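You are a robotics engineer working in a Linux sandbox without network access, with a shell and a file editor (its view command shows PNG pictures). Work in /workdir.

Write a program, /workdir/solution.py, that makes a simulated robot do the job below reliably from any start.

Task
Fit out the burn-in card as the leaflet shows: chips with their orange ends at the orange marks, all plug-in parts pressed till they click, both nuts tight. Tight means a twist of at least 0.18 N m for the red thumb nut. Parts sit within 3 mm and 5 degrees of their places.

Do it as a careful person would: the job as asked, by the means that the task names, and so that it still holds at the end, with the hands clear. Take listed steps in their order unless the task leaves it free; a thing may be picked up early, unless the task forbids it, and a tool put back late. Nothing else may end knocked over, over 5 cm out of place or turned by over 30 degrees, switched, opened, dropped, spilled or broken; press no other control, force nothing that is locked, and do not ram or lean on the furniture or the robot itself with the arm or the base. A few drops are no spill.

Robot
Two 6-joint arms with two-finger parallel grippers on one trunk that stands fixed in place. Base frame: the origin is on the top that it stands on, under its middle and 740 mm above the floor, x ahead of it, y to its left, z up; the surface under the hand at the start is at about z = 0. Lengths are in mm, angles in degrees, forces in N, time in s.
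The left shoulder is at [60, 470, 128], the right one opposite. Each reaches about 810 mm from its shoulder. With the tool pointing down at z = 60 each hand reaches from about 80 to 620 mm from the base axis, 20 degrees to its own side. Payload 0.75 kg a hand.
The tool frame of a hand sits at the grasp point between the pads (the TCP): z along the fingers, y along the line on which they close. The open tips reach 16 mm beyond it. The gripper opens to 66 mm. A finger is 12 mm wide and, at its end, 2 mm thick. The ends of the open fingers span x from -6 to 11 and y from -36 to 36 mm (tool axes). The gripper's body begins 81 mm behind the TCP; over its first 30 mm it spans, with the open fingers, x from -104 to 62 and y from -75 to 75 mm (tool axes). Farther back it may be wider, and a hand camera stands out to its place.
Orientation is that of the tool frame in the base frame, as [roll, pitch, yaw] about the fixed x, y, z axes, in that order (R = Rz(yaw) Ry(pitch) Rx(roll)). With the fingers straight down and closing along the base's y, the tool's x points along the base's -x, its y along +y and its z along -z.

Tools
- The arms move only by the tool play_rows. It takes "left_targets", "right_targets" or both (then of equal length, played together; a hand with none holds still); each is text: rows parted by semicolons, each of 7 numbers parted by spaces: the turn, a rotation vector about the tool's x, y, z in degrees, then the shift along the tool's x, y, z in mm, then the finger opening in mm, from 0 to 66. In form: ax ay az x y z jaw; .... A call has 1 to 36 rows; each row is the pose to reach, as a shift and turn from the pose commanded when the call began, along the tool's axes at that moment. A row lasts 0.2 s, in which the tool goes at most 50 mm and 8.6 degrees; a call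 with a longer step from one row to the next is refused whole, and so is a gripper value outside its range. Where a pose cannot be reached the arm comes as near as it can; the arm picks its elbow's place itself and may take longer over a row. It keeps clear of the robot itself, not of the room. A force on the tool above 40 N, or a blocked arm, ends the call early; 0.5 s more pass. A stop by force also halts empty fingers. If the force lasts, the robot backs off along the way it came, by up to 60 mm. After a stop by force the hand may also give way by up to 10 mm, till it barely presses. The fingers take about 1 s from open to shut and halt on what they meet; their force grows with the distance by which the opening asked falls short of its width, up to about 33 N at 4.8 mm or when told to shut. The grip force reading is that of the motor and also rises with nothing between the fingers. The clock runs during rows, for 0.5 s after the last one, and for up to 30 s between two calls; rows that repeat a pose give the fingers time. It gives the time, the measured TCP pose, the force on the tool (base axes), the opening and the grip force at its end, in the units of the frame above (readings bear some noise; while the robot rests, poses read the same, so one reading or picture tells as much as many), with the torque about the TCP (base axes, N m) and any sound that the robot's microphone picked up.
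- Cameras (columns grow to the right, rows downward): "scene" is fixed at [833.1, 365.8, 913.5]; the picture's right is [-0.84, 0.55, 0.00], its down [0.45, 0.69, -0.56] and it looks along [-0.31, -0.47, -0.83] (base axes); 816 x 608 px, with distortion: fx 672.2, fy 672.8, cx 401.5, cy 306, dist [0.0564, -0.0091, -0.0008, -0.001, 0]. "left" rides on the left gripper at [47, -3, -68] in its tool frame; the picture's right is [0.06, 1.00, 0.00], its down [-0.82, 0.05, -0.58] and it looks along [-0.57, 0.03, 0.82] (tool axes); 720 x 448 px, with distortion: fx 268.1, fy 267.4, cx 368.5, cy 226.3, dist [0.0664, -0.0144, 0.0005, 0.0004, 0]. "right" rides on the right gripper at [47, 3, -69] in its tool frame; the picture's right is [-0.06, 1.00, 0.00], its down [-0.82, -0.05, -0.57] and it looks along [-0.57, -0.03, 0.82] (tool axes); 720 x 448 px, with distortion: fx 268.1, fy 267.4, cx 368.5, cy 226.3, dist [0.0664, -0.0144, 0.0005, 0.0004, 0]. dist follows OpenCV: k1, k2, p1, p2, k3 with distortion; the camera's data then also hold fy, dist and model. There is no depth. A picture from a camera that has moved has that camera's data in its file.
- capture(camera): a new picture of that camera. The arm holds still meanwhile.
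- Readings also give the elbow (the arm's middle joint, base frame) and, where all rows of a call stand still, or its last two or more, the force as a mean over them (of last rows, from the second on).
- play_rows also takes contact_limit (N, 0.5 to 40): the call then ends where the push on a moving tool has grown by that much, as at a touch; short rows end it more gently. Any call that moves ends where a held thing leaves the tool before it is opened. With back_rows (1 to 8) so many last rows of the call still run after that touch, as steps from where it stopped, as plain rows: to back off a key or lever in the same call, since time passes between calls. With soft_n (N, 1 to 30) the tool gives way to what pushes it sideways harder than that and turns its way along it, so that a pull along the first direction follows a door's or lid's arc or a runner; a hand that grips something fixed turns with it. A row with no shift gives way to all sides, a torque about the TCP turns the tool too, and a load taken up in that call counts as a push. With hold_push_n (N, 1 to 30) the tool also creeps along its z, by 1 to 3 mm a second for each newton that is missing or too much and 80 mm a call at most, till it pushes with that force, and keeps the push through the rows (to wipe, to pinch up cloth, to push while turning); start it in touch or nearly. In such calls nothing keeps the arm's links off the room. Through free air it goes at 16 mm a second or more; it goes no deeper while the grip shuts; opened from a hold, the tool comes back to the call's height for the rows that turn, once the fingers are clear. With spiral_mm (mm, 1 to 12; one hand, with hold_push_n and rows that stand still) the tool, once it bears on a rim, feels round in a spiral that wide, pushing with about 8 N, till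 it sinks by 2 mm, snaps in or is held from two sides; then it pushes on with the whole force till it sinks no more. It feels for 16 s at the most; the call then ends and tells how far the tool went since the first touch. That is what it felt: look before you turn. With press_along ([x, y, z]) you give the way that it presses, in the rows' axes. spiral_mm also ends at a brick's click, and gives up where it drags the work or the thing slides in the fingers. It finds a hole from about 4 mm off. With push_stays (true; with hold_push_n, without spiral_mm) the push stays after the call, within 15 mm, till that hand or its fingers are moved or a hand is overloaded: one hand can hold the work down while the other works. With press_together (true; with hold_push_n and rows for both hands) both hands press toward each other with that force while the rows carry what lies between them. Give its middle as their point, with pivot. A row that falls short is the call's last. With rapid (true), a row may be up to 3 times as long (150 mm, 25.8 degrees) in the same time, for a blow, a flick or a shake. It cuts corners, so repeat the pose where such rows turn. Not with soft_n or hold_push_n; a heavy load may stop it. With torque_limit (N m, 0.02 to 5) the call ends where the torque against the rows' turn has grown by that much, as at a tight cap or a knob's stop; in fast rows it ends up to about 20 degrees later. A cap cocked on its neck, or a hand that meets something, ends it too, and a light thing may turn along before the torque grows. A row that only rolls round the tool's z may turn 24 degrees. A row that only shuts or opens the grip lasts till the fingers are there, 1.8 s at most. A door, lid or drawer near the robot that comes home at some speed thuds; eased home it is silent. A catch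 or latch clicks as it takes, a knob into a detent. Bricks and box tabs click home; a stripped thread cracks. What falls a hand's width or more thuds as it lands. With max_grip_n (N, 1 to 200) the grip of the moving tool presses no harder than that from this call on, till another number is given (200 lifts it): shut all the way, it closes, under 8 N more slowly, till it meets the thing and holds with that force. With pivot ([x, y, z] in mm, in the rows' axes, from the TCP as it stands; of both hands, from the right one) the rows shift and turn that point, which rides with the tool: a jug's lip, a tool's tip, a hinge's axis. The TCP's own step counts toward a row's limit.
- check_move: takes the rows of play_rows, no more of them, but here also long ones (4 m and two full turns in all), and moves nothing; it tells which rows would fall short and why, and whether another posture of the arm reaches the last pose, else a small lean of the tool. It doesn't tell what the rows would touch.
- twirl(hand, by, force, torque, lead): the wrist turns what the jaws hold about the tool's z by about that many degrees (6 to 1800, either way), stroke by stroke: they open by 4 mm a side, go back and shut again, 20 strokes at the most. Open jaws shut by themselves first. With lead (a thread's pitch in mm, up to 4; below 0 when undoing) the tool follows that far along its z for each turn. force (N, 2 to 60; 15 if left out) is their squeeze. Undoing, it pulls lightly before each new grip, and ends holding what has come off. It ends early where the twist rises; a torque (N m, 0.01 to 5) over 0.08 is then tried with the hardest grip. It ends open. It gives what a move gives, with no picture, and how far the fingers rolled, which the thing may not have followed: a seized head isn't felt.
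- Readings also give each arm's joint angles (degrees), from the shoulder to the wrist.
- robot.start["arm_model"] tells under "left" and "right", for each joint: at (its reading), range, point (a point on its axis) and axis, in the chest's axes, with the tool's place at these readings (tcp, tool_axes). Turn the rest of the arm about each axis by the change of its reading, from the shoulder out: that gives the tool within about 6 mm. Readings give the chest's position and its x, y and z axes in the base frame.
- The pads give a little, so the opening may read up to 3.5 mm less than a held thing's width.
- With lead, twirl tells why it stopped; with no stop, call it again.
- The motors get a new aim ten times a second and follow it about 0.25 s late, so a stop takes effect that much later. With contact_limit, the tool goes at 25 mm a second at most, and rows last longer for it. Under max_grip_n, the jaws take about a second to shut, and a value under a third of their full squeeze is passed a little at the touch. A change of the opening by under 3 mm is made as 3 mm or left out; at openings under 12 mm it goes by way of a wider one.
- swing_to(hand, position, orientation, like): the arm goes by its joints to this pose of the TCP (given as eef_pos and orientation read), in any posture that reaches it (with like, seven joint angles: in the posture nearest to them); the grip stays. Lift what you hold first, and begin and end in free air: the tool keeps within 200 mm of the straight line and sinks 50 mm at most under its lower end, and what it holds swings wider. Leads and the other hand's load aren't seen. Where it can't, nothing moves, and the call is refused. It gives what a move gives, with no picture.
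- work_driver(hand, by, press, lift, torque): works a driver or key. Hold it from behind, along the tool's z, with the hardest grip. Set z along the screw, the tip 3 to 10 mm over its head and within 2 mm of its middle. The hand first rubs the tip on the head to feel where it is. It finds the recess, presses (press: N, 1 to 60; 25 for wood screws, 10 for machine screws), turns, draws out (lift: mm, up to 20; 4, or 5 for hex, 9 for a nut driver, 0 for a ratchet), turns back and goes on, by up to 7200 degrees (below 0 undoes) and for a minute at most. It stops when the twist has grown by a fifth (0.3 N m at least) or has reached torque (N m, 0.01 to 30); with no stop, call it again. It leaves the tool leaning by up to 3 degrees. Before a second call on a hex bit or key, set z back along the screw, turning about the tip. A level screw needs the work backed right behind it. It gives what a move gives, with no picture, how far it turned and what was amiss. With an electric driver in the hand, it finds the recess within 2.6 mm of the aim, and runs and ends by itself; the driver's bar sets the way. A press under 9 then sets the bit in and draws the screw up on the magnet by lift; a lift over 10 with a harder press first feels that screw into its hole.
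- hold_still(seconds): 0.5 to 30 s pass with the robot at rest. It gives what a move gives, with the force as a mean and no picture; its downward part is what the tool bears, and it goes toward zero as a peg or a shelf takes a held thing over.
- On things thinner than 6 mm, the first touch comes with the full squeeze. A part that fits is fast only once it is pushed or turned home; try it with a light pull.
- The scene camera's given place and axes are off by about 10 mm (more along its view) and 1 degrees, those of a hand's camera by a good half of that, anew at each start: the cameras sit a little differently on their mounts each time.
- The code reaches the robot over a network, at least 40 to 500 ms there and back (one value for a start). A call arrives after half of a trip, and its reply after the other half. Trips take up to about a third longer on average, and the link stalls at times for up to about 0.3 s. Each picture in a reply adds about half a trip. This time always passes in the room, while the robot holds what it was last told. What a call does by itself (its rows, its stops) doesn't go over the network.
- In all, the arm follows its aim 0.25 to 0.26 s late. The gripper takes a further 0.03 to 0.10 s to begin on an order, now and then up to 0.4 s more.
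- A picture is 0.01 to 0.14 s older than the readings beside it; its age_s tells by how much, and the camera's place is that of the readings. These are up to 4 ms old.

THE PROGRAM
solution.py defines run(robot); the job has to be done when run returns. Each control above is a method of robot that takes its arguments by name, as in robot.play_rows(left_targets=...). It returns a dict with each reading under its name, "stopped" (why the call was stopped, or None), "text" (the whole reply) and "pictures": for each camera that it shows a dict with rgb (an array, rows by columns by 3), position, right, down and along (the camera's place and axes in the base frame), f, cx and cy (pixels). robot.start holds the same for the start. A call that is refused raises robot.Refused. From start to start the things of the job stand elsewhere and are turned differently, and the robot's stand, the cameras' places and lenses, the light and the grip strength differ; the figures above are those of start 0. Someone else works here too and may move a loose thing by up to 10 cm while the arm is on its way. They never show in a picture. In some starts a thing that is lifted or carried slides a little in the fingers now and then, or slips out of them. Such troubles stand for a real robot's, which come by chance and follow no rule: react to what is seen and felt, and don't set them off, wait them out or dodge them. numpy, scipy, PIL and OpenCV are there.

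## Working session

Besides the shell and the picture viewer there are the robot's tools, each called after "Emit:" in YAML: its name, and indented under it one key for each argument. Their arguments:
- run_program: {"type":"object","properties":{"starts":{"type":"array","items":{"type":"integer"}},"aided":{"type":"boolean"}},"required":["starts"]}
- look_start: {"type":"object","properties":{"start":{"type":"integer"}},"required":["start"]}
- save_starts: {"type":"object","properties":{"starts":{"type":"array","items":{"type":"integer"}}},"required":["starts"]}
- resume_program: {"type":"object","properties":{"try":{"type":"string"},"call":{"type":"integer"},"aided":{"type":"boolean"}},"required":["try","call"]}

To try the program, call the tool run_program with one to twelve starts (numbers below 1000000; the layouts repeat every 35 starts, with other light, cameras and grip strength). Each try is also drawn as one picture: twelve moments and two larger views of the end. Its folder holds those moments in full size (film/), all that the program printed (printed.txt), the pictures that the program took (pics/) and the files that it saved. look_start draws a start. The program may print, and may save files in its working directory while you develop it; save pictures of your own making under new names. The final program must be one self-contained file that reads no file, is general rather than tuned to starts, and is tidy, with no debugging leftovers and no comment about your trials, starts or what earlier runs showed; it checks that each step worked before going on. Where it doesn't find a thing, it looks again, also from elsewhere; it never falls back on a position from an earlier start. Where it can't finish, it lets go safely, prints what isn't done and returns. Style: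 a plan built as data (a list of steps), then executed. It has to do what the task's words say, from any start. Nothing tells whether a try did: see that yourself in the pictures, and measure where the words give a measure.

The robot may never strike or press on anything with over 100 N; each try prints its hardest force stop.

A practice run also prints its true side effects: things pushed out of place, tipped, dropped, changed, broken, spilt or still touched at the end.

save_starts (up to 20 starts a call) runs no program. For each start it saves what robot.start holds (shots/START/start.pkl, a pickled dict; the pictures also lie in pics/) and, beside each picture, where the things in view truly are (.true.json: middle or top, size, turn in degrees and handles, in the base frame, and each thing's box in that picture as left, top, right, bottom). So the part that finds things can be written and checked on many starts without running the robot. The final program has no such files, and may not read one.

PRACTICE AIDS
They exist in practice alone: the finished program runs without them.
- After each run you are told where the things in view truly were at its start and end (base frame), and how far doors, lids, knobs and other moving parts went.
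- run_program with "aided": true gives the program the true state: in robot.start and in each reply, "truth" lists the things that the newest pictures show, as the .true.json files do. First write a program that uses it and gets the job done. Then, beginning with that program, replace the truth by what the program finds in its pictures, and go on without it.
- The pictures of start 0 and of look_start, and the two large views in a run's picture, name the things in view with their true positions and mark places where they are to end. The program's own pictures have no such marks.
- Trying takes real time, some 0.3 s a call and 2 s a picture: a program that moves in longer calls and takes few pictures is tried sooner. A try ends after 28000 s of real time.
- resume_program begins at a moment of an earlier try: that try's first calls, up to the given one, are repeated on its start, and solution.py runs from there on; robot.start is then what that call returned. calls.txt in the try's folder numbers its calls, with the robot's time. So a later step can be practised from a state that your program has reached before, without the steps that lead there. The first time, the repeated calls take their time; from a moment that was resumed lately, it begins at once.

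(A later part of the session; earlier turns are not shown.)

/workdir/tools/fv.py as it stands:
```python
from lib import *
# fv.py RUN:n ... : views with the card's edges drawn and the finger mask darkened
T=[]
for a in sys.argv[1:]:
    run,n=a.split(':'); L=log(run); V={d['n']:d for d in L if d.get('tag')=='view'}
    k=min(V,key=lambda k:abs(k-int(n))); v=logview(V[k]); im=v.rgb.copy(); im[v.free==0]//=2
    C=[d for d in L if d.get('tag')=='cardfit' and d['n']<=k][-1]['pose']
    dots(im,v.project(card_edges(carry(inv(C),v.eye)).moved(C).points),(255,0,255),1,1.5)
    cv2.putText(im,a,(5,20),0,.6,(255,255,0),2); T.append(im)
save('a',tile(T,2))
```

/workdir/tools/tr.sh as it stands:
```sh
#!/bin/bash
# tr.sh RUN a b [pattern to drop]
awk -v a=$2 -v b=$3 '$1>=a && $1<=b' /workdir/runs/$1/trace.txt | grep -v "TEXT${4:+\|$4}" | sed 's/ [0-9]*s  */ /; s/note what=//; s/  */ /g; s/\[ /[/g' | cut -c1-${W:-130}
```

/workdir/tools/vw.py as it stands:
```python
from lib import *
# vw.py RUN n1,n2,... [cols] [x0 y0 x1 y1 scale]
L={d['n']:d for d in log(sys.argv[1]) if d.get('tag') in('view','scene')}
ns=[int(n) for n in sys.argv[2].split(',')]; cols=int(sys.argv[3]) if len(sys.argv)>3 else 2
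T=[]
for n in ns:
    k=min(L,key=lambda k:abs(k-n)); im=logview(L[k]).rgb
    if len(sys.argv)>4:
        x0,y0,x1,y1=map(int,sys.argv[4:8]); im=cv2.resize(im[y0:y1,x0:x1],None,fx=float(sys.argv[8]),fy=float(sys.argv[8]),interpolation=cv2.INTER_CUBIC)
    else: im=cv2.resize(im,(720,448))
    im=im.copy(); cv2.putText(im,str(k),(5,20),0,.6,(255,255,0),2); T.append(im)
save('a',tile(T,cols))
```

View /workdir/view/a.png

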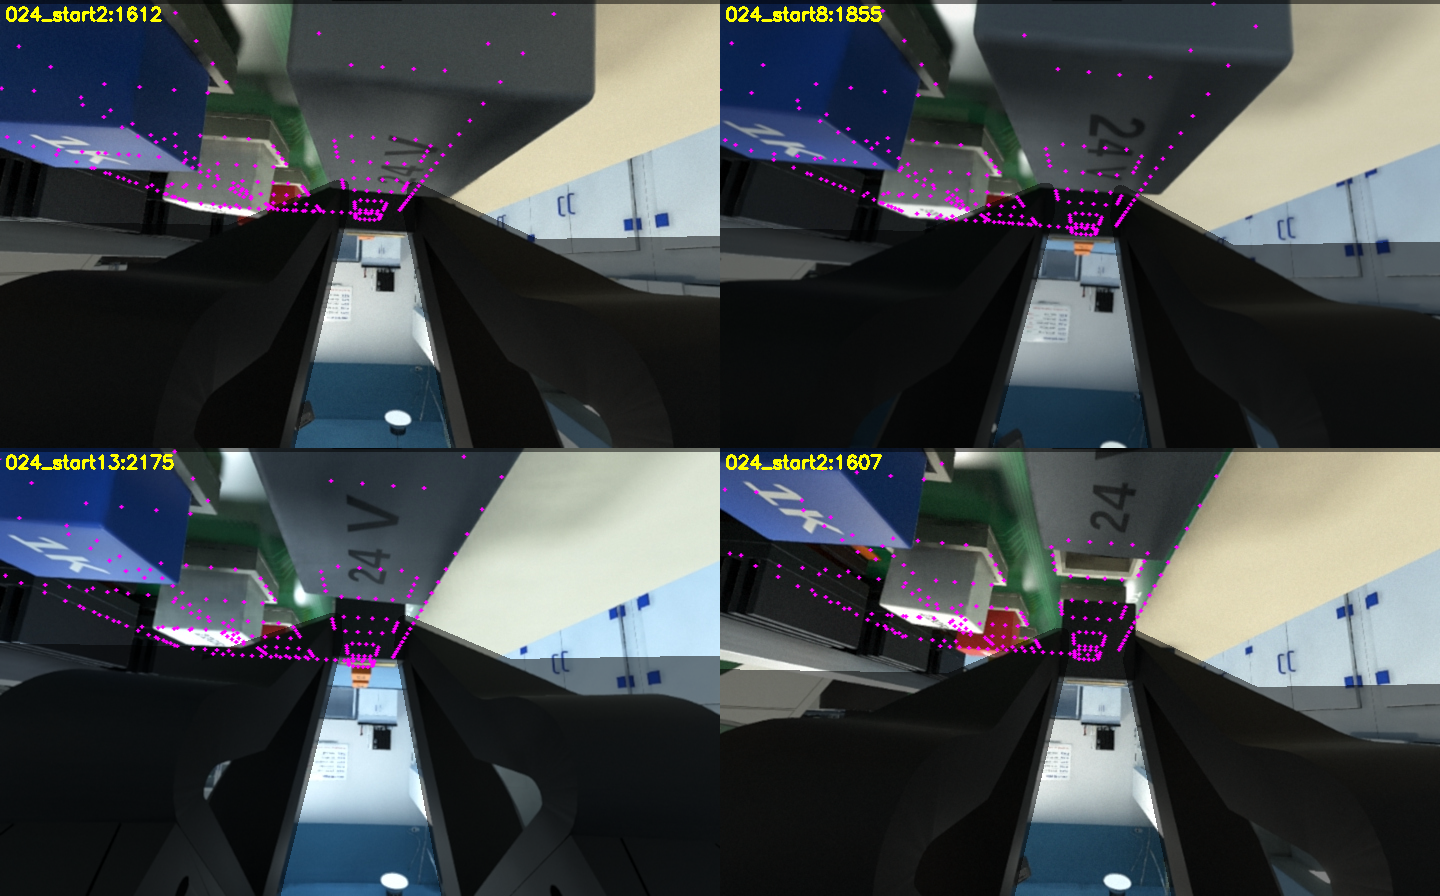

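```bash
cd /workdir/tools && python fv.py 024_start14:1055 024_start18:889; cat ../src/70_planner.py; cat ../src/55_space.py
```

```text
# ---------------------------------------------------------------- choosing hands and grasps

HOVER = 42.  # how high over a part the hand stops to look
GAPE = 10.  # how much wider than a part the fingers open
REGRASP_COST = 1.
PAD = np.array([(x, 0, z) for z in range(-20, 17) for x in range(-16, 17)
                if -1.5 - .36 * (16.5 - z) < x < 8.3 + .2 * (16.5 - z)])


def upward(pose):
    """That axis of a pose which points up most."""
    axis = np.abs(pose[2, :3]).argmax()
    return pose[:3, axis] * np.sign(pose[2, axis])


def obscurity(kind, grasp):
    """How poorly the camera shows the tilt of a held part, for seeing no more than one face of it."""
    return .3 * ramp(np.abs(unit(carry(grasp, SIGHT[:3, 3]))).max(), .95, .98) * (kind is not BAR)


@dataclass
class Grasps:
    """Ways to hold a part: poses of the tool in the part's frame, the widths held, and how poor each hold is."""
    poses: np.ndarray
    widths: np.ndarray
    flaws: np.ndarray

    @staticmethod
    @functools.cache
    def of(kind):
        """A round part is held on the axis about which the wrist rolls, others by the middle of the fingertips."""
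        poses, widths, flaws = [], [], []
        step, tip = (5, TIP * Z) if kind.sides > 4 else (15, TIP)
        sideways = (0,) if kind.sides > 4 else range(-60, 61, 15) if kind is BAR else (-3, 0, 3)
        for axis in kind.closings:
            across, along = np.delete(np.eye(3), axis, 0)
            face = kind.size * (1, max(np.tan(np.pi / kind.sides), .4), 1) / 2 + 1e-6
            for way, angle, u, v in itertools.product((1, -1), range(0, 360, step), sideways, (-3, 0, 2, 6)):
                closing = way * np.eye(3)[axis]
                pose = frame(np.cross(closing, along), closing, along, u * across + v * along) @ turn(1, angle) @ shift(-tip)
                pad = carry(pose, PAD)
                pad = pad[(np.abs(pad) < face).all(1)]
                if len(pad) >= 35 and (np.abs(carry(pose, HAND_BODY)) > kind.size / 2 + 12).any(1).all():
                    poses.append(pose)
                    widths.append(kind.size[axis])
                    flaws.append(.6 * (1 - ramp(len(pad), 35, 170)) + .04 * np.linalg.norm(pad.mean(0)[:2]) + obscurity(kind, pose))
        return Grasps(np.array(poses), np.array(widths), np.array(flaws))

    @staticmethod
    def pokes(kind):
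        """Poses of the shut fingertips on a part's top, with their lower corner at its middle."""
        yaw, lean = (v.ravel() for v in np.meshgrid(np.arange(0, 360, 15), np.arange(-45, 46, 5)))
        corner = TIP - 4 * np.sign(lean)[:, None] * X
        poses = shift(0, 0, kind.solid(np.eye(4))[:, 2].max()) @ turn(2, yaw) @ turn(1, 180 + lean) @ shift(-corner)
        return Grasps(poses, 0 * yaw, .1 * np.abs(np.sin(np.radians(yaw))))


def hold_costs(arm, space, poses, grasps, care, among=True):
    """How awkward each grasp is at each pose of a part; infinite where the arm cannot take it.

    `care` tells how much a steady, upright hand matters there.
    """
    ups = np.array([upward(pose) for pose in poses])
    costs = np.full((len(poses), len(grasps.poses)), np.inf)
    closing, pointing = (np.einsum("pi,pij,gj->pg", ups, poses[:, :3, :3], grasps.poses[:, :3, axis]) for axis in (1, 2))
    for width in np.unique(grasps.widths):
        which, how = np.nonzero((np.abs(closing) < .2) & (pointing < -.45) & (grasps.widths == width) & among)
        tools = poses[which] @ grasps.poses[how]
        q = arm.model.joints(tools)
        which, how, tools, q = (column[within_limits(q, 2)] for column in (which, how, tools, q))
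        above = arm.model.joints(shift(HOVER * ups[which]) @ tools)
        good = within_limits(above, 2) & (np.abs(q - above).max(1) < 40)
        which, how, q, above = which[good], how[good], q[good], above[good]
        frames, fingers = arm.model.frames(q), finger_points(min(width + GAPE, OPEN), width)
        room = space.clearance(frames, fingers, 2)
        strain = (ramp(np.minimum(q[:, 4], above[:, 4]), 30, 8) + ramp(np.minimum(q[:, 2], above[:, 2]), 30, 20)
                  + .5 * ramp(np.abs(q[:, 3]), 60, 150) + .2 * ramp(np.abs(q[:, 5]), 90, 170))
        lean, slant = (np.degrees(np.arccos(np.clip(-frames[-1][:, 2, :3] @ way, -1, 1))) for way in (Z, unit(Z - .58 * X)))
        cramped = space.above(carry(frames[-1], fingers), 5) < -3
        unsteady = (lean / 45) ** 2 + (q[:, 3] / 90) ** 2 + 2.5 * stretch(q)
        awkward = .4 * cramped + .6 * strain + care * unsteady + .1 * (slant / 45) ** 2
        costs[which, how] = np.where(room > 0, awkward, np.inf)
    return costs + grasps.flaws / 2


def resting_poses(kind, spots, rests):
    """The poses in which a part may be set down at each spot, given the ways in which it is to lie."""
    yaws = np.arange(0, 180, 5) if kind is BAR else np.arange(0, 360, 30)
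    ways = kind.set_on((turn(2, yaws)[:, None] @ rests).reshape(-1, 4, 4), 0)
    return (shift(spots)[:, None] @ ways).reshape(-1, 4, 4)


@dataclass
class Move:
    """One carry of a part: the grasp in its frame, and the pose that it is brought to."""
    arm: Arm
    grasp: np.ndarray
    width: float
    place: np.ndarray
    final: bool
    cost: float


def plan_move(arms, space, part, goals, places, care):
    """The first carry of the cheapest series that brings a part to one of the goals, or None.

    The part may be set down at `places` on its way, to be taken anew by the same hand or the other.
    """
    kind, grasps = part.kind, Grasps.of(part.kind)
    count = len(grasps.poses)

    def costs(poses, weight=.25, among=np.ones(2 * count, bool)):
        return np.hstack([hold_costs(arm, space, poses, grasps, weight, among[k * count:][:count])
                          for k, arm in enumerate(arms)]).astype(np.float32)

    def move(state, place, final, cost):
        twin = kind.equals[starts[:, state].argmin()]
        return Move(arms[state // count], twin @ grasps.poses[state % count], grasps.widths[state % count],
                    place @ inv(twin), final, cost)

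    starts, ends = costs(part.pose @ kind.equals), costs(goals, care)
    first, last = starts.min(0), ends.min(0)
    state = (first + last).argmin()
    best = move(state, goals[ends[:, state].argmin()], True, (first + last)[state])
    useful = np.isfinite(first) | np.isfinite(last)
    handy = np.tile(grasps.flaws < np.median(grasps.flaws), 2)
    table = np.full((len(places), 2 * count), np.inf, np.float32)
    for regrasps, among in ((1, useful), (3, handy & ~useful)):
        if not len(places) or best.cost <= first.min() + last.min() + min(regrasps, 2) * REGRASP_COST + .6:
            break
        table = np.minimum(table, np.vstack([costs(some, among=among) for some in np.split(places, range(36, len(places), 36))]))
        onward = last
        for _ in range(regrasps):
            onward = table + (table + np.minimum(last, onward.reshape(-1, 2 * count).min(0))).min(1, keepdims=True) + REGRASP_COST
        totals = first + onward
        place, state = np.unravel_index(totals.argmin(), totals.shape)
        if totals[place, state] < best.cost:
            best = move(state, places[place], False, totals[place, state])
    return best if np.isfinite(best.cost) else None


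# ---------------------------------------------------------------- free space


class Space:
    """The table as a map of heights. A solid is the corners of a convex body; it fills all room below its top."""
    ORIGIN = np.array([-250., -950.])
    SHAPE = (1900, 1200)

    def __init__(self, solids, bases=()):
        self.solids, self.bases, self.maps = list(solids), list(bases), {}

    def heights(self, margin, bases):
        """Tenths of a millimetre, with every solid grown by the margin."""
        if (margin, bases) not in self.maps:
            layers = [(solid[:, 2].max() + up * margin, out * margin, solid)
                      for solid in self.solids + self.bases * bases for up, out in ((.5, 1.), (1., .6))]
            heights = np.full(self.SHAPE, 10 * margin, np.int16)
            for top, out, solid in sorted(layers, key=lambda layer: layer[0]):
                hull = cv2.convexHull(np.round((solid[:, :2] - self.ORIGIN) * 16).astype(np.int32))
                cv2.fillConvexPoly(heights, hull, round(10 * top), shift=4)
                cv2.polylines(heights, [hull], True, round(10 * top), max(1, round(2 * out - 1)), shift=4)
            self.maps[margin, bases] = heights
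        return self.maps[margin, bases]

    def under(self, points, margin=0, bases=True):
        """The height under each point of the solids grown by the margin."""
        cells = (points[..., :2] + (.5 - self.ORIGIN)).astype(np.int32)
        return self.heights(margin, bases)[cells[..., 1].clip(0, self.SHAPE[0] - 1), cells[..., 0].clip(0, self.SHAPE[1] - 1)] / 10

    def above(self, points, margin, bases=True):
        """How high the lowest of each set of points lies over those solids."""
        return (points[..., 2] - self.under(points, margin, bases)).min(-1)

    def uneven(self, point, reach):
        """Whether there is anything near a point that a part could lean on."""
        return np.ptp(self.under(point + steps_around(reach / 9, (9, 9, 0)))) > 2

    def open_spots(self, low, high, room, count, spacing):
        """Flat places with room around them on the table or a tray, between two corners; first those that both arms reach best."""
        heights = self.heights(0, True)
        flat = ((heights == 0) | (heights == 10 * TRAY_FLOOR)).astype(np.uint8)
        (left, top), (right, bottom) = (np.array([low, high]) - self.ORIGIN).astype(int)
        free = cv2.distanceTransform(flat, cv2.DIST_L2, 3)[top:bottom, left:right]
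        x, y = np.meshgrid(np.arange(left, right) + self.ORIGIN[0], np.arange(top, bottom) + self.ORIGIN[1])
        merit = np.where(free > room, 1000 + np.minimum(free, room + 15) - .15 * np.hypot(x - 60, np.abs(y) + 470), 0)
        spots = []
        while len(spots) < count and merit.max() > 0:
            column, row = cv2.minMaxLoc(merit)[3]
            cv2.circle(merit, (column, row), spacing, 0, -1)
            spots.append((x[row, column], y[row, column], heights[row + top, column + left] / 10))
        return np.array(spots).reshape(-1, 3)

    def clearance(self, frames, fingers, margin):
        """The same for a whole arm. Its bulkier pieces keep a wider berth than the fingers' points."""
        return np.minimum.reduce([self.above(carry(frames[-1], fingers), margin),
                                  self.above(carry(frames[-1], HAND_BODY), margin + 5),
                                  self.above(link_points(frames), margin + 42, bases=False)])
```

View /workdir/view/a.png

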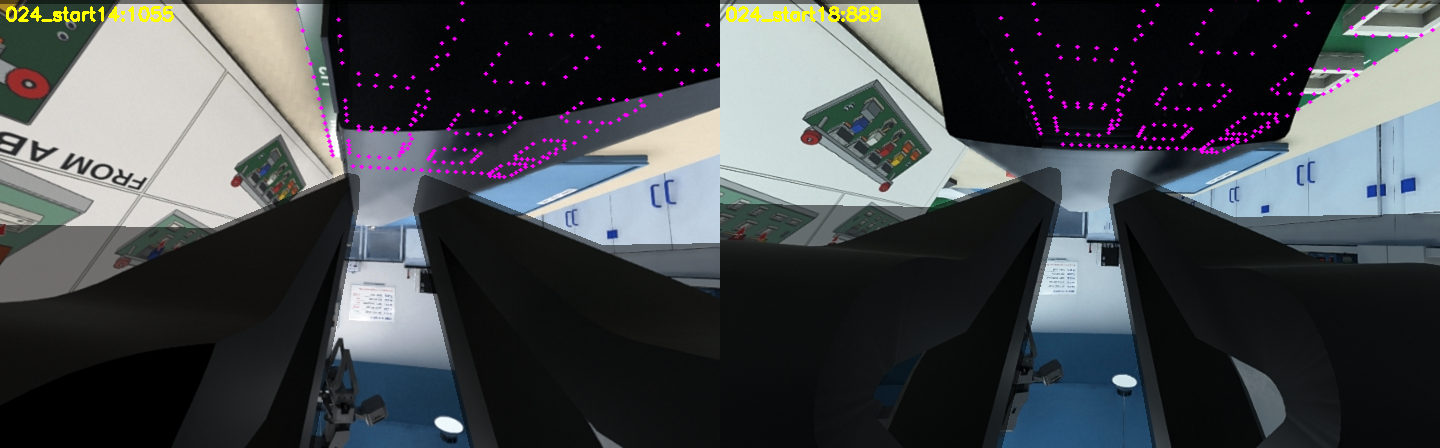

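```bash
cd /workdir/tools && cat ../src/42_parts.py; python vw.py 024_start18 870,876,889,895 2; ./tr.sh 024_start18 850 900
```

```text
# ---------------------------------------------------------------- the parts

TURNS = np.array([frame(x, y, np.cross(x, y)) for x, y in itertools.product(np.vstack([np.eye(3), -np.eye(3)]), repeat=2)
                  if x @ y == 0])


def block(pose, size):
    return carry(pose, CORNERS * size)


@dataclass(eq=False)
class Kind:
    """A kind of part: a prism about its z, which points up once it is fitted."""
    name: str
    colour: str
    size: tuple
    count: int
    sides: int = 4
    bevel: float = .35
    marks: tuple = ()  # level patches: x, y, z, length, width, colour
    holes: tuple = ()  # through holes along z: x, diameter
    hub: float = 0.  # how far a collar stands out below
    fins: int = 0  # plates across x, whose tips are all there is of the top
    label: tuple = None  # what tells the top from the other faces: length, width, and its ink
    shade: float = None  # tells drab kinds apart: the log of their brightness against the ground
    clarity: float = 1.  # how well it stands out in pictures
    halves: int = 2  # in how many turns about z it fits its place
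    flips: bool = False  # whether it also fits upside down
    closings: tuple = (0, 1, 2)  # the axes along which fingers can close on it

    def __post_init__(self):
        self.size = np.array(self.size, float)
        angles = np.arange(self.sides) * 360 / self.sides
        normals = carry(turn(2, angles), [X])[:, 0]
        ring = carry(turn(2, angles + 180 / self.sides), [X])[:, 0] / np.cos(np.pi / self.sides)
        tops, feet = ((ring + way * Z) * (self.size - self.bevel) / 2 for way in (1, -1))
        self.corners = np.vstack([tops, feet])
        lines = [line for k in range(self.sides) for line in (
            (tops[k - 1], tops[k], Z, normals[k]), (feet[k - 1], feet[k], -Z, normals[k]),
            (feet[k], tops[k], normals[k], normals[(k + 1) % self.sides]))]
        counts = [int(np.clip(np.linalg.norm(b - a) / 3.5, 2, 30)) for a, b, _, _ in lines]
        combs = [self.fins > 0 and m[2] > .5 and abs(n[1]) > .5 for _, _, m, n in lines]
        counts = np.where(combs, self.fins, counts)
        self.rims = Edges.join([Edges.line(a, b, m + n, count, trim=1.06 if comb else .85)
                                for (a, b, m, n), count, comb in zip(lines, counts, combs)])
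        self.rim_faces = np.repeat([line[2:] for line in lines], counts, 0)
        self.details = [(1, edges) for x, y, z, length, width, _ in self.marks
                        for _, _, edges in rectangle(x, y, z, length, width, [3] * 4, (0, 0, 0))]
        ring = carry(turn(2, np.arange(0, 360, 30)), [X])[:, 0]
        self.details += [(way, Edges((x, 0, z) + diameter / 2 * ring, np.cross(Z, ring), ring, 0 * ring))
                         for x, diameter in self.holes for way, z in ((1, self.size[2] / 2), (-1, self.foot))]
        self.skin = np.vstack([self.rims.points[::2], self.solid(np.eye(4))])
        # Turns that leave the outline nearly as it is, and those after which the part fits its place just as well.
        self.lookalikes = TURNS[np.abs(np.abs(TURNS[:, :3, :3]) @ self.size - self.size).max(1) < 4.5]
        self.equals = turn(2, np.arange(self.halves) * 360 / self.halves)
        if self.flips:
            self.equals = np.vstack([self.equals, self.equals @ turn(0, 180)])

    def facing(self, eyes):
        """For each rim point, the cosines under which its two faces are seen."""
        return (unit(eyes[..., None, :] - self.rims.points)[..., None, :] * self.rim_faces).sum(-1)

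    def silhouette(self, eye):
        facing = self.facing(eye)
        edges = self.rims.only(facing.prod(1) < 0)
        edges.tint = np.full_like(edges.tint, 1 / 3)
        return edges

    def edges(self, eye):
        facing = self.facing(eye)
        creases = (facing.min(1) > .25) & (np.abs((self.rim_faces[:, 0] * self.rim_faces[:, 1]).sum(1)) < .1)
        end_on = np.abs((unit(eye - self.rims.points) * self.rims.along).sum(1)) > .94
        seen = [self.rims.only(((facing.prod(1) < 0) | creases) & ~end_on)]
        return Edges.join(seen + [e for way, e in self.details if way * unit(eye - e.points[0])[2] > .3])

    def rests(self):
        """The distinct ways to lie on a level top, as turns."""
        ways = []
        for way in TURNS:
            twins = self.lookalikes if self.label else self.equals
            if not any(np.allclose((way @ twin)[2, :3], old[2, :3]) for twin in twins for old in ways):
                ways.append(way)
        return np.array(ways)

    def tops(self):
        """The turns between which only a look at the top can decide."""
        if self.marks:
            return self.lookalikes
        return np.array(list({tuple(np.round(way[:3, 2])): way for way in self.lookalikes}.values()))

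    @property
    def squat(self):
        """Whether it lies best the way that it is fitted."""
        return self.size[2] < self.size[:2].min()

    @property
    def foot(self):
        return -self.size[2] / 2 - self.hub

    def solid(self, pose):
        patches = [(0, 0, self.foot, *self.size[:2] / 2)] + [mark[:5] for mark in self.marks]
        patches = [block(pose @ shift(x, y, z), (length, width, 0)) for x, y, z, length, width in patches]
        return np.concatenate([carry(pose, self.corners), *patches], -2)

    def set_on(self, poses, height):
        """The poses, raised or lowered till the part's lowest point is at that height."""
        return shift((height - self.solid(poses)[..., 2].min(-1))[..., None] * Z) @ poses


# Inks: the colours that they add, and a window (across, along; in half millimetres) that their strokes never fill.
DARK_INK, PALE_INK = ((-.6, -.4, 0), (3, 15)), ((.5, .5, 0), (3, 15))
GOLD, FIN_TIPS = ((.2, .2, -.4), (15, 3)), ((.2, .2, 0), (15, 15))
CHIP = Kind("chip", "chip", (34, 25.5, 12.6), 4, bevel=0, halves=1,
            marks=((-2.27, 0, 8.5, 18.1, 18.1, "dark"), (13.65, 0, 6.3, 6.7, 25.5, "orange")))
SINK = Kind("heat sink", "drab", (44, 35.8, 28.4), 4, bevel=0, fins=10, label=(36, 26, FIN_TIPS), shade=-1.3, clarity=.9)
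BAR = Kind("clamp bar", "drab", (262, 20, 10), 1, bevel=0, holes=((-118, 10), (118, 10)), shade=.15, clarity=.65, flips=True, closings=(1,))
NUT = Kind("thumb nut", "red", (29, 29, 12), 2, sides=12, bevel=0, holes=((0, 8.5),), hub=4., halves=12, closings=(0,))
YELLOW_LOAD = Kind("yellow load module", "yellow", (28, 18, 28), 1, label=(5, 12, DARK_INK))
RED_LOAD = Kind("red load module", "red", (28, 18, 28), 1, label=(5, 12, PALE_INK))
WHITE_LOAD = Kind("white load module", "drab", (28, 18, 28), 1, label=(5, 12, DARK_INK), shade=.22, clarity=.85)
BLUE_LOAD = Kind("blue load module", "blue", (28, 18, 28), 1, label=(5, 12, PALE_INK))
FUSE = Kind("fuse holder", "orange", (24, 13, 26), 2, label=(15, 6, DARK_INK))
RELAY = Kind("relay", "drab", (30, 22, 34), 1, label=(20, 7, DARK_INK), shade=0.)
PLUG = Kind("shorting plug", "drab", (24, 13, 26), 2, label=(17, 4, GOLD), shade=-1.)
KINDS = [BAR, CHIP, SINK, NUT, YELLOW_LOAD, RED_LOAD, WHITE_LOAD, BLUE_LOAD, FUSE, RELAY, PLUG]


@dataclass(eq=False)
class Part:
    """A part that has been found. Till it is `oriented`, any lookalike of its pose may be the true one."""
    kind: Kind
    pose: np.ndarray
    oriented: bool = False
    site: str = None  # where on the card it has been fitted
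    seat: np.ndarray = None  # and its pose there, in the card's frame
    turned: float = 0.  # how far a nut has been run down

    def solid(self):
        return self.kind.solid(self.pose)

    def core(self):
        """Points along the part's middle line."""
        length = self.kind.size[0] - self.kind.size[1]
        return carry(self.pose, np.linspace(-length / 2, length / 2, 1 + int(length / 5))[:, None] * X)

    def overlaps(self, other):
        return any((np.abs(carry(inv(one.pose), two.core())) < one.kind.size / 2 + two.kind.size.min() / 5).all(1).any()
                   for one, two in ((self, other), (other, self)))
854 line hop=(1, 0.9) error=[0.1 -0.2 3.3 -0.9 -0.5 -0. ]
857 touch below=3.4 error=[1.4 0.2 -3.4 -0.4 -0.2 0.1]
858 hold [-0.5 -0.3 -0.4 0.1 -0.3 0.1] [7.6 -0.4 2.4 0.2 6.2 0.2] [(5, 18), (12, 17)]
858 touch below=3.4 corner=-2.6 error=[1.4 0.2 -3.4 -0.4 -0.2 0.1] clicked=False
862 hold [0.2 -0.5 0.1 0.2 0.3 0.1] [5.8 -0.4 -7. 0.2 0.2 0.1] [(10, 17), (13, 13)]
862 card [0.3 -0.7 -0.6 -0.1 -0. 0.1] 103 148
870 line hop=(-1, -0.9) error=[0.1 -0.7 2.7 -0.4 -0.1 -0. ]
874 touch below=7.8 error=[-0.2 -0.3 -7.8 0.2 1. 0.1]
875 hold [0.1 -0. 0.1 0. 0.1 -0.1] [0.2 -0. 0.1 0. 0.1 -0.1] [(5, 18), (5, 18)]
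875 touch below=7.8 corner=6.3 error=[-0.2 -0.3 -7.8 0.2 1. 0.1] clicked=False
884 laid left=24.3 error=[-1.2 -2.9 17.4 2.9 -2. -0.3]
889 hold [0.4 -0. 0.3 -0. -0.1 -0. ] [-11.2 -0. -8.3 0.1 0.9 -0.2] [(3, 21), (4, 14)]
889 card [-0.5 0. 0.1 -0.2 0.2 -0.1] 23 93
889 MISHAP the card is not where it was
889 == recover
895 hold [0.4 0.1 -1.3 0.1 0.3 0. ] [-4.7 0.1 -10.5 0.2 4.6 -0.2] [(3, 20), (4, 14)]
897 hold [-0.1 0. 0.2 0.2 0.1 -0.1] [-0.1 0. 0.2 0.2 0.1 -0.1] [(5, 26), (6, 26)]
```

View /workdir/view/a.png

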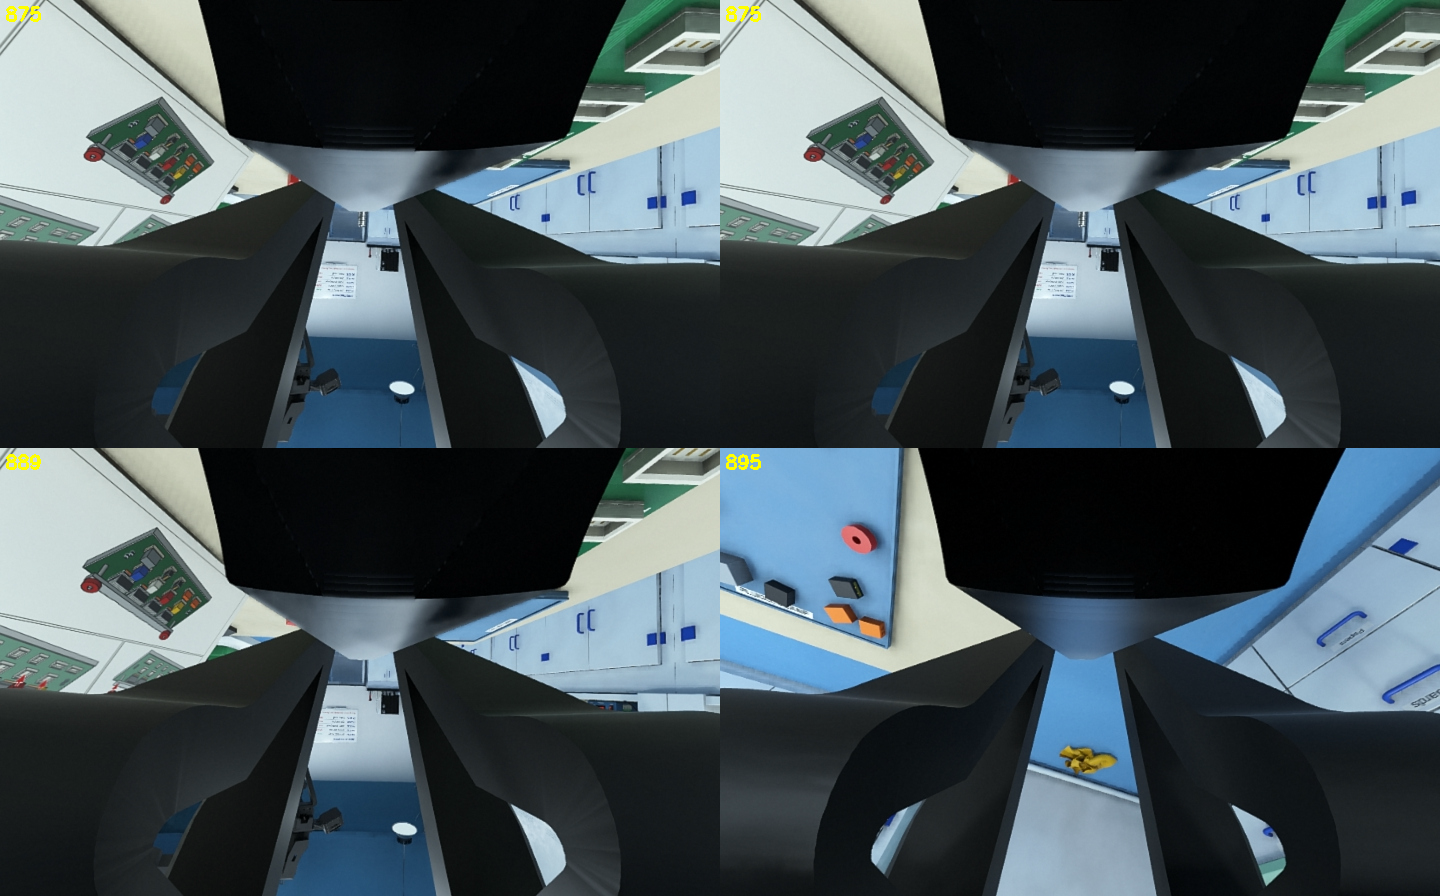

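```bash
cd /workdir/tools && grep -n "outline(" ../src/*.py; grep -n "sight_card(" ../src/*.py ../dev/spy.py; cat ../src/45_hand.py; ./tr.sh 024_start14 95 240
```

```text
../src/30_view.py:94:                cv2.fillConvexPoly(view.free, self.outline(solid), 0, shift=4)
../src/30_view.py:95:                cv2.polylines(view.free, [self.outline(solid)], True, 0, 2 * margin + 1, shift=4)
../src/30_view.py:109:    def outline(self, points):
../src/40_card.py:30:def card_outline():
../src/40_card.py:44:CARD_EDGES, CARD_EDGE_SIDES = card_outline()
../src/45_hand.py:25:def finger_outline(side, opening):
../src/45_hand.py:32:        knuckle, outer, inner, lower, rim = finger_outline(side, opening)
../src/45_hand.py:43:        pixels = view.project(carry(tool, finger_outline(side, opening)))
../src/85_handling.py:81:def sight_card(bench, arm, view):
../src/87_fitting.py:16:        tool = sight_card(bench, arm, view) @ seat @ inv(arm.hold)
../src/87_fitting.py:71:    card = sight_card(bench, arm, view)
../src/87_fitting.py:100:    tool, arm.clicked = sight_card(bench, arm, arm.capture()) @ poke, False
../src/88_nuts.py:31:    tool = shift(carry(sight_card(bench, arm, arm.capture()), stud)) @ stance


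# ---------------------------------------------------------------- the hand

OPEN = 66.
TIP = np.array([3.4, 0, 16.5])
# Each finger as its camera sees it, y counted outward from the pad: knuckle, tip (three corners), inner rim.
FINGER_OUTLINES = {
    -1: np.array([(15.9, 18.9, -22), (8., 2.4, 16.5), (8., -.2, 16.5), (-1.5, -.3, 16.5), (-20.1, 4.9, -35)]),
    1: np.array([(16.5, 18.5, -22), (8.5, 1.4, 16.9), (8.5, .3, 16.9), (-1.2, .1, 16.3), (-19.8, 5.4, -35)]),
}
# Sections through a finger: z, least and greatest x, thickness.
FINGER_SECTIONS = ((16.5, -1.5, 8.3, 2.3), (11, -3.5, 9.5, 5), (5.5, -5.5, 10.5, 7.5), (0, -7, 11.5, 10),
                   (-8, -10.5, 13, 13), (-16, -14, 15, 16.5), (-25, -18, 17, 20), (-35, -22, 20, 24),
                   (-47, -27, 25, 29), (-60, -30, 28, 29))
HAND_BODY = np.array(
    [(x, y, z) for x, z in ((-40, -105), (-40, -76), (-17, -76), (6, -76), (28, -76), (28, -105))
     for y in np.linspace(-77, 77, 8)]
    + [(x, y, z) for x, z in ((42, -68), (59, -73), (60, -96)) for y in (-12, 12)]
    + [(x, y, z) for x, z in ((-60, -105), (-80, -98), (-96, -89), (-107, -106), (-118, -124)) for y in (-22, 0, 22)])
# The line of sight that runs just clear of the fingertips, as a frame whose z points along it.
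SIGHT = shift(47, 0, -68) @ turn(1, -18)


def finger_outline(side, opening):
    return (FINGER_OUTLINES[side] + (0, opening / 2, 0)) * (1, side, 1)


def finger_edges(opening):
    pieces, dark = [], (-.33,) * 3
    for side in (-1, 1):
        knuckle, outer, inner, lower, rim = finger_outline(side, opening)
        pieces += [Edges.line(outer, knuckle, (1, side, 1), 14, dark, .9),
                   Edges.line(inner, lower, (0, -side, .5), 5, dark, .7),
                   Edges.line(lower, rim, (-.5, -side, 0), 14, dark, .9)]
    return Edges.join(pieces)


def mask_fingers(view, tool, opening, margin):
    """Marks the pixels that the hand itself takes up."""
    view.free[:4] = 0
    for side in (-1, 1):
        pixels = view.project(carry(tool, finger_outline(side, opening)))
        below = pixels[-1] + 600 * unit(pixels[-1] - pixels[-2])
        beside = pixels[0] + (600 * side, -10)
        shape = np.round(np.vstack([beside, pixels, below, (beside[0], below[1])])).astype(np.int32)
        cv2.fillPoly(view.free, [shape], 0)
        cv2.polylines(view.free, [shape], True, 0, 2 * margin)


def finger_points(opening, shut=None):
    """Points on the room that the fingers sweep between an opening and a narrower one."""
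    inner = (opening if shut is None else shut) / 2
    points = []
    for z, low, high, thickness in FINGER_SECTIONS:
        outer = opening / 2 + thickness
        points += [(x, outer, z) for x in np.linspace(low, high, 2 + int((high - low) / 12))]
        points += [(x, y, z) for x in (low, high) for y in (inner, (inner + outer) / 2)]
    return np.vstack([points, np.array(points) * (1, -1, 1)])


def link_points(frames):
    """Points along the middle of the upper arm, the forearm and the wrist."""
    return np.concatenate([carry(frames[1], [(0, 0, 130), (0, 0, 190), (0, 0, 250), (0, 0, 300)]),
                           carry(frames[2], [(0, 0, z) for z in (0, 60, 120, 180, 240, 300)]),
                           carry(frames[-1], [(0, 0, -165), (0, 0, -130)])], -2)
103 line hop=(0, 0) error=[0.2 0. 1.5 -0. -0.1 0.1]
104 touch below=3.8 error=[0.6 0.5 -3.8 -0.3 0. 0.2]
106 hold [-0.4 0. 0.8 -0.4 -1.9 -0.1] [-0.5 0. 0.6 -0.3 2.7 0.2] [(64, 69), (65, 71)]
106 touch below=4.5 corner=3.7 error=[0.3 0.5 -4.5 -0.2 0.1 0.4] clicked=False
107 press force=14 strayed=[-0.2 0.1 -1. ] read=[0.2 0.9 22. ] clicked=False
108 press force=18 strayed=[-0.3 0.1 -1.2] read=[-1.7 0. 26.2] clicked=False
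109 press force=21 strayed=[-0.2 0.1 -1.5] read=[5.3 5.6 32.1] clicked=False
110 press force=24 strayed=[-0.2 0.1 -1.7] read=[3.8 4.2 34.3] clicked=False
110 pressed left=-0.4 clicked=False
115 card [0.2 0.1 0.1 -0. 0.2 -0.1] 178 202
122 tamp left=1.0 lean=0.2
123 press force=12 strayed=[0. 0. -0.1] read=[0.4 0.8 21.2] clicked=False
124 press force=18 strayed=[-0.1 -0. -0.1] read=[4.8 5.2 27.6] clicked=False
125 press force=24 strayed=[-0.1 -0. -0.2] read=[3.9 4.6 34.6] clicked=False
126 STOP play_rows stopped in row 3 (right hand): the force on the tool passed its limit at 45 N (the readings are from after the 
144 tamp left=1.0 lean=0.2
145 press force=12 strayed=[-0. 0.1 -0. ] read=[-1.5 -0.4 15.4] clicked=False
146 press force=20 strayed=[-0. 0. -0.1] read=[-6.5 -6.9 22.3] clicked=False
147 STOP play_rows stopped in row 3 (right hand): the force on the tool passed its limit at 40 N (the readings are from after the 
163 tamp left=7.3 lean=0.2
165 MISHAP the chip does not click into U1
165 == recover
166 == chip at U1
172 refit chip n2 m0.77 tilt1 [429.4 -134.4 31. ] moved 1
172 label kind=chip sharpness=[1.7 -1.5 -1.5 1.7] contrast=[8. 0. 0. 0.]
174 card [0.1 0.4 0.2 -0. 0.1 -0.1] 172 198
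181 tamp left=1.2 lean=0.1
182 press force=12 strayed=[0. 0. 0.] read=[3.3 2.9 21.2] clicked=False
183 press force=18 strayed=[0.1 0.1 -0.1] read=[2.1 3.8 29.4] clicked=False
184 press force=24 strayed=[0.1 0.1 -0.1] read=[1.6 4.8 35. ] clicked=False
185 STOP play_rows stopped in row 3 (right hand): the force on the tool passed its limit at 41 N (the readings are from after the 
197 tamp left=7.6 lean=0.1
203 refit chip n1 m0.79 tilt3 [430.2 -134.6 30. ] moved 1
203 move chip [430.2 -134.6 29.9] z [-0. 0. 1.] right w34 [0. 0. 2.] 0>0 c0.7 final
216 pick error=[-0.3 -0.1 -0.2 0.5 0. -0.5] depth=6.6
218 MISHAP the right arm did not get where it was sent
218 == recover
221 STOP play_rows stopped in row 7 (right hand): the force on the tool passed its limit at 40 N (the readings are from after the 
221 MISHAP the right arm was stopped: stopped in row 7 (right hand): the force on the tool passed its limit at 40 N (the readings 
221 == recover
225 hold [-1.2 -0.1 1.2 0. -1.5 0.1] [-1.5 -0.2 2.1 -0.4 18.5 0.7] [(34, 71), (39, 71)]
228 STOP play_rows stopped in row 5 (right hand): the held thing left the tool; the commanded pose is now the measured one
228 MISHAP the right arm was stopped: stopped in row 5 (right hand): the held thing left the tool; the commanded pose is now the m
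228 == recover
240 found kind=chip at=[396.3 -131.1 32.3] score=66.8 kept=True
240 == chip at U2
```

```bash
cd /workdir && cat dev/spy.py | cut -c1-260; awk '$1>=85 && $1<=128' runs/024_start14/trace.txt | grep -i "TEXT\|heard" | cut -c1-300; sed -n 100,112p runs/024_start14/calls.txt | cut -c1-250; ls runs/024_start14
```

```text
# ================================================================ DEV
import os, pickle, sys, time, traceback
np.set_printoptions(precision=1, suppress=True, linewidth=200)
TRACE = open("trace.txt", "w", buffering=1)
def trace(*a): print("%d %.0fs" % (SPY.n, SPY.t), *a, file=TRACE)
class Log:
    def __init__(s, name): s.f = open(name, "wb")
    def append(s, d):
        d.setdefault("n", SPY.n); pickle.dump(d, s.f); s.f.flush(); t = d.get("tag")
        ln = lambda T: np.degrees(np.arccos(np.clip(-T[2, 2], -1, 1)))
        if t == "move":
            m = d["move"]; trace("move", d["kind"], d["pose"][:3, 3], "z", d["pose"][:3, 2], *(("NONE",) if m is None else (m[0], "w%d" % m[2], carry(m[1], TIP), "%.0f>%.0f c%.1f" % (ln(d["pose"] @ m[1]), ln(m[3] @ m[1]), m[5]), "final" if m[4] else m[3][:3, 3
        elif t == "hold": trace("  hold", offset(d["was"], d["hold"]), offset(d["was"], d["slid"]), d["hits"])
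        elif t == "refit": trace("  refit", d["kind"][:6], "n%d m%.2f tilt%.0f" % (d["count"], d["score"], d["tilt"]), d["pose"][:3, 3], "moved %.0f" % apart(d["was"], d["pose"])[0])
        elif t == "cardfit": trace("  card", offset(BENCH[0].card, d["pose"]), d["hits"], d["seen"])
        elif t in ("line", "touch", "press", "down", "off", "label", "note"): trace("  " + t, *["%s=%s" % (k, round(v, 1) if isinstance(v, float) else np.round(v * 100) if k == "contrast" else v) for k, v in d.items() if k not in ("tag", "n")])
class Spy:
    n = t = 0; truth = None
    def attach(s, robot):
        s.r = robot; s.start = robot.start; s.Refused = robot.Refused; s.truth = robot.start.get("truth")
    def __getattr__(s, name):
        def call(**k):
            r = getattr(s.r, name)(**k)
            s.n += 1
            s.last = r; s.truth = r.get("truth", s.truth); s.t = r.get("time", s.t)
            extra = [l for l in r["text"].split("\n") if l and not l.startswith(("left", "right", "time", "chest", "truth", "stops so far"))] if name != "capture" else []
            if extra: trace("TEXT", name, extra)
            if r.get("stopped"): trace("STOP", name, r["stopped"])
            return r
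        return call
SPY = Spy(); LOG = Log("log.pkl"); CALLS = Log("calls.pkl")
_play = Arm.play
def spy_play(self, aims, jaw=None, rest=0, **o):
    q0 = self.q.copy()
    try: return _play(self, aims, jaw, rest, **o)
    finally: CALLS.append(dict(side=self.side, q0=q0, q=self.q.copy(), aims=np.array(aims), force=self.force, torque=SPY.last.get(self.side + "_wrist_torque"), width=self.width, extra=sys._getframe(1).f_code.co_name + "<" + sys._getframe(2).f_code.co_name + "<
Arm.play = spy_play
def keep(tag, view, **more):
    LOG.append(dict(tag=tag, jpg=cv2.imencode(".jpg", view.rgb, [cv2.IMWRITE_JPEG_QUALITY, 98, cv2.IMWRITE_JPEG_SAMPLING_FACTOR, cv2.IMWRITE_JPEG_SAMPLING_FACTOR_444])[1], pose=view.pose.copy(), free=cv2.imencode(".png", view.free)[1], focal=view.focal, centre
_cap = Arm.capture
def spy_cap(self):
    q0 = self.q.copy(); v = _cap(self)
    keep("view", v, side=self.side, q=self.q.copy(), q0=q0, tool=self.tool, opening=v.opening, who=sys._getframe(1).f_code.co_name, who2=sys._getframe(2).f_code.co_name, who3=sys._getframe(3).f_code.co_name,
         parts=[(p.kind.name, p.pose.copy(), p.site) for p in BENCH[0].parts], held=self.part and (self.part.kind.name, self.grasped), truth=SPY.truth)
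    return v
Arm.capture = spy_cap
_scene = Bench.scene
def spy_scene(b):
    v = _scene(b); keep("scene", v, who=sys._getframe(1).f_code.co_name, parts=[(p.kind.name, p.pose.copy(), p.site) for p in b.parts], truth=SPY.truth); return v
Bench.scene = spy_scene
BENCH = []
_bear = Bench.take_bearings
def spy_bear(b):
    _bear(b); LOG.append(dict(tag="room", card=b.card, leaflet=b.leaflet, trays=b.trays, table=b.table, scene=b.scene_pose, fixtures=b.fixtures, truth=SPY.truth))
Bench.take_bearings = spy_bear
def state(b):
    part = lambda p: p and (p.kind.name, p.pose, p.oriented, p.site, p.seat, p.turned)
    return dict(n=SPY.n, parts=[part(p) for p in b.parts], active=b.active and b.active.side, bench={k: v for k, v in vars(b).items() if k not in ("robot", "arms", "parts", "active")},
                arms={s: dict(part=part(a.part), model=vars(a.model), rest={k: v for k, v in vars(a).items() if k not in ("robot", "part", "model")}) for s, a in b.arms.items()})
def restore(s, robot):
    K = {k.name: k for k in KINDS}; part = lambda p: p and Part(K[p[0]], *p[1:])
    b = Bench.__new__(Bench); vars(b).update(s["bench"], robot=robot, parts=[part(p) for p in s["parts"]], arms={})
    for side, d in s["arms"].items():
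        a = b.arms[side] = Arm.__new__(Arm); a.model = Calibration.__new__(Calibration); vars(a.model).update(d["model"]); vars(a).update(d["rest"], robot=robot, part=part(d["part"]))
    b.active = b.arms.get(s["active"]); return b
STATES = open("states.pkl", "wb")
def checkpoint(b, name): pickle.dump((name, state(b)), STATES); STATES.flush(); trace("==", name)
def records(path):
    with open(path, "rb") as f:
        while True:
            try: yield pickle.load(f)
            except EOFError: return
def begin(robot):
    SPY.attach(robot)
    if os.path.exists("/workdir/resume.txt") and robot.start["time"] > 0:
        name, n = open("/workdir/resume.txt").read().split()
        s = [s for _, s in records(f"/workdir/runs/{name}/states.pkl") if s["n"] == int(n)][-1]; b = restore(s, SPY); SPY.n = s["n"]
        LOG.append(dict(tag="room", card=b.card, leaflet=b.leaflet, trays=b.trays, table=b.table, scene=b.scene_pose, truth=None))
    else: b = Bench(SPY)
    BENCH.append(b); return b
126 274s TEXT play_rows ['stopped in row 3 (right hand): the force on the tool passed its limit at 45 N (the readings are from after the stop); the commanded pose is now the measured one']
100 232.5 s play_rows
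101 234.1 s play_rows
102 235.6 s play_rows
103 237.2 s play_rows
104 238.9 s play_rows
105 240.7 s play_rows
106 240.9 s capture
107 242.9 s play_rows
108 244.6 s play_rows
109 246.4 s play_rows
110 248.1 s play_rows
111 249.4 s play_rows
112 250.6 s play_rows
calls.pkl
calls.txt
film
film.png
log.pkl
pics
printed.txt
solution.py
states.pkl
trace.txt
```

```bash
cd /workdir && grep -h TEXT runs/024_start14/trace.txt | cut -c1-200 | head -30; grep -h TEXT runs/024_start*/trace.txt | sed 's/^[0-9]* [0-9]*s //' | cut -c1-100 | sed 's/[0-9]\+/N/g' | sort | uniq -c | sort -rn | head -20; ./tools/tr.sh 024_start18 320 380; ./tools/tr.sh 024_start6 1165 1225
```

```text
126 274s TEXT play_rows ['stopped in row 3 (right hand): the force on the tool passed its limit at 45 N (the readings are from after the stop); the commanded pose is now the measured one']
147 307s TEXT play_rows ['stopped in row 3 (right hand): the force on the tool passed its limit at 40 N (the readings are from after the stop); the commanded pose is now the measured one']
185 368s TEXT play_rows ['stopped in row 3 (right hand): the force on the tool passed its limit at 41 N (the readings are from after the stop); the commanded pose is now the measured one']
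221 425s TEXT play_rows ['stopped in row 7 (right hand): the force on the tool passed its limit at 40 N (the readings are from after the stop); the commanded pose is now the measured one']
228 434s TEXT play_rows ['stopped in row 5 (right hand): the held thing left the tool; the commanded pose is now the measured one']
258 493s TEXT play_rows ['heard: pop']
266 508s TEXT play_rows ['heard: thud', 'stopped in row 7 (right hand): the held thing left the tool; the commanded pose is now the measured one']
336 620s TEXT play_rows ['heard: snap']
374 687s TEXT play_rows ['heard: snap']
461 840s TEXT play_rows ['heard: snap']
    126 TEXT play_rows ['heard: snap']
      5 TEXT play_rows ['stopped in row N (right hand): the held thing left the tool; the commanded pose is 
      4 TEXT play_rows ['stopped in row N (right hand): the force on the tool passed its limit at N N (the 
      1 TEXT play_rows ['the left wrist leant on something, up to N N']
      1 TEXT play_rows ['heard: thud', 'stopped in row N (right hand): the held thing left the tool; the com
      1 TEXT play_rows ['heard: snap', 'stopped in row N (right hand): the force on the tool passed its limi
      1 TEXT play_rows ['heard: pop']
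324 line hop=(2, 0) error=[0.4 0.4 1.9 0.6 -0.1 -0.2]
326 touch below=-0.4 error=[0. -0.3 0.4 0.2 -0.1 -0.1]
328 hold [0.5 -0. -0.1 -0.2 -1. -0.1] [0.5 -0. -0.1 -0.2 -1.1 -0.1] [(53, 71), (55, 71)]
328 touch below=0.1 corner=-0.5 error=[-0. -1.1 -0.1 0.1 -0.1 -0.1] clicked=False
332 hold [-0.2 -0.1 0.2 -0.2 1.6 0.1] [0.1 -0. 0.1 -0.5 -2.5 -0. ] [(57, 71), (66, 71)]
332 card [-0.3 0.1 -0.1 0.1 0.1 0. ] 88 114
337 line hop=(-2, 0) error=[0.3 0.4 3.6 -0.2 0.1 0.3]
340 touch below=0.4 error=[0.2 0.6 -0.4 -0.5 0.3 0.3]
342 hold [-0. -0.1 0.3 -0.3 -2.3 -0. ] [-0. -0.1 0.3 -0.4 -2.6 -0.1] [(65, 71), (65, 71)]
342 touch below=0.5 corner=-0.4 error=[0.2 0.7 -0.5 -0.2 0.3 0.2] clicked=False
346 MISHAP the chip does not click into U2
346 == recover
350 hold [-0. -0.1 0.1 -0.1 1.8 0.1] [-0. -0.1 0.1 -0.2 2.2 0.2] [(62, 71), (63, 71)]
352 hold [-0.2 -0.1 0.3 -0.3 -0.5 -0.1] [-0.3 -0.1 0.5 -0.4 2.7 0.5] [(50, 71), (55, 71)]
358 down error=[0.7 0. 0.2 0. -0.1 0.3] left=0.2
361 == chip at U2
363 refit chip n1 m0.50 tilt4 [329.5 -72.1 6.1] moved 1
365 refit chip n2 m0.70 tilt0 [330.1 -70.8 5.8] moved 1
365 move chip [330.1 -70.8 6.3] z [-0. -0. 1.] right w25 [0. 0. 2.] 0>0 c0.8 final
372 pick error=[-1. -1.6 -0.6 -0.1 0.3 -0.6] depth=6.6
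376 hold [0.1 0.2 -0.3 -0.1 -0.2 0.1] [0.2 0.3 -0.5 -0.1 0. 0.1] [(50, 65), (50, 66)]
376 card [-0.2 0.1 0.2 0.3 -0.1 0. ] 109 138
379 hold [0.3 0.2 -0.7 -0. 0.4 -0.1] [0.3 0.2 -0.7 0. 0.3 0. ] [(50, 66), (52, 66)]
379 card [-0.4 0.2 0.2 0.3 -0.1 -0. ] 87 118
1167 hold [-0.7 -0.1 1.4 0.1 -3.6 -0.1] [-0.4 -0.1 1. 0.1 -4. -0.2] [(23, 24), (24, 24)]
1167 card [-0.2 -0.1 -0.3 -0.2 -0. 0.2] 66 81
1173 hold [0.3 -0.1 0.9 0.1 -1.2 -0.2] [0.3 -0.1 0.8 0.1 -1.3 -0.2] [(23, 24), (22, 24)]
1173 card [-0.5 -0.2 -0.2 -0.2 -0. 0.2] 63 81
1181 line hop=(-1, -0.9) error=[0.1 -0. 1.8 0.5 -0.2 0.1]
1184 touch below=1.5 error=[0.7 -0.2 -1.5 0.3 0. -0. ]
1186 hold [-0.4 -0.1 1. 0.1 -3.7 -0.1] [-0.3 -0.1 0.7 0.1 -4. -0.2] [(24, 24), (24, 24)]
1186 touch below=1.5 corner=1.6 error=[0.7 -0.1 -1.5 0.4 0.1 -0.2] clicked=False
1187 press force=14 strayed=[-0. 0.1 -0.1] read=[-4.4 -1.5 17.7] clicked=False
1188 press force=18 strayed=[0.1 0.1 -0.2] read=[9.5 3.8 27.2] clicked=False
1189 press force=21 strayed=[0. 0.7 -0.3] read=[8.2 4.2 30. ] clicked=False
1190 press force=24 strayed=[0.1 0.8 -0.5] read=[1. 0.9 30.2] clicked=False
1190 pressed left=5.1 clicked=False
1195 card [-0.7 -0.3 -0.4 0. 0.2 0.1] 135 151
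1202 tamp left=-6.1 lean=0.2
1204 MISHAP the yellow load module does not click into R1
1204 == recover
1205 == yellow load module at R1
1209 refit yellow n2 m0.86 tilt24 [482. -184.6 38.9] moved 6
1209 label kind=yellow load module sharpness=[0. 0.8 0.7 -0. ] contrast=[0. 21. 1. 5.]
1211 refit yellow n1 m0.77 tilt21 [481.6 -184.5 38.6] moved 0
1213 refit yellow n2 m0.83 tilt24 [481.9 -184.7 39.2] moved 1
1213 move yellow load module [481.9 -184.7 39.2] z [-0. 0.9 0.4] right w28 [-0. -3. 0.] 21>45 c1.9 [314. -378. 14.]
```

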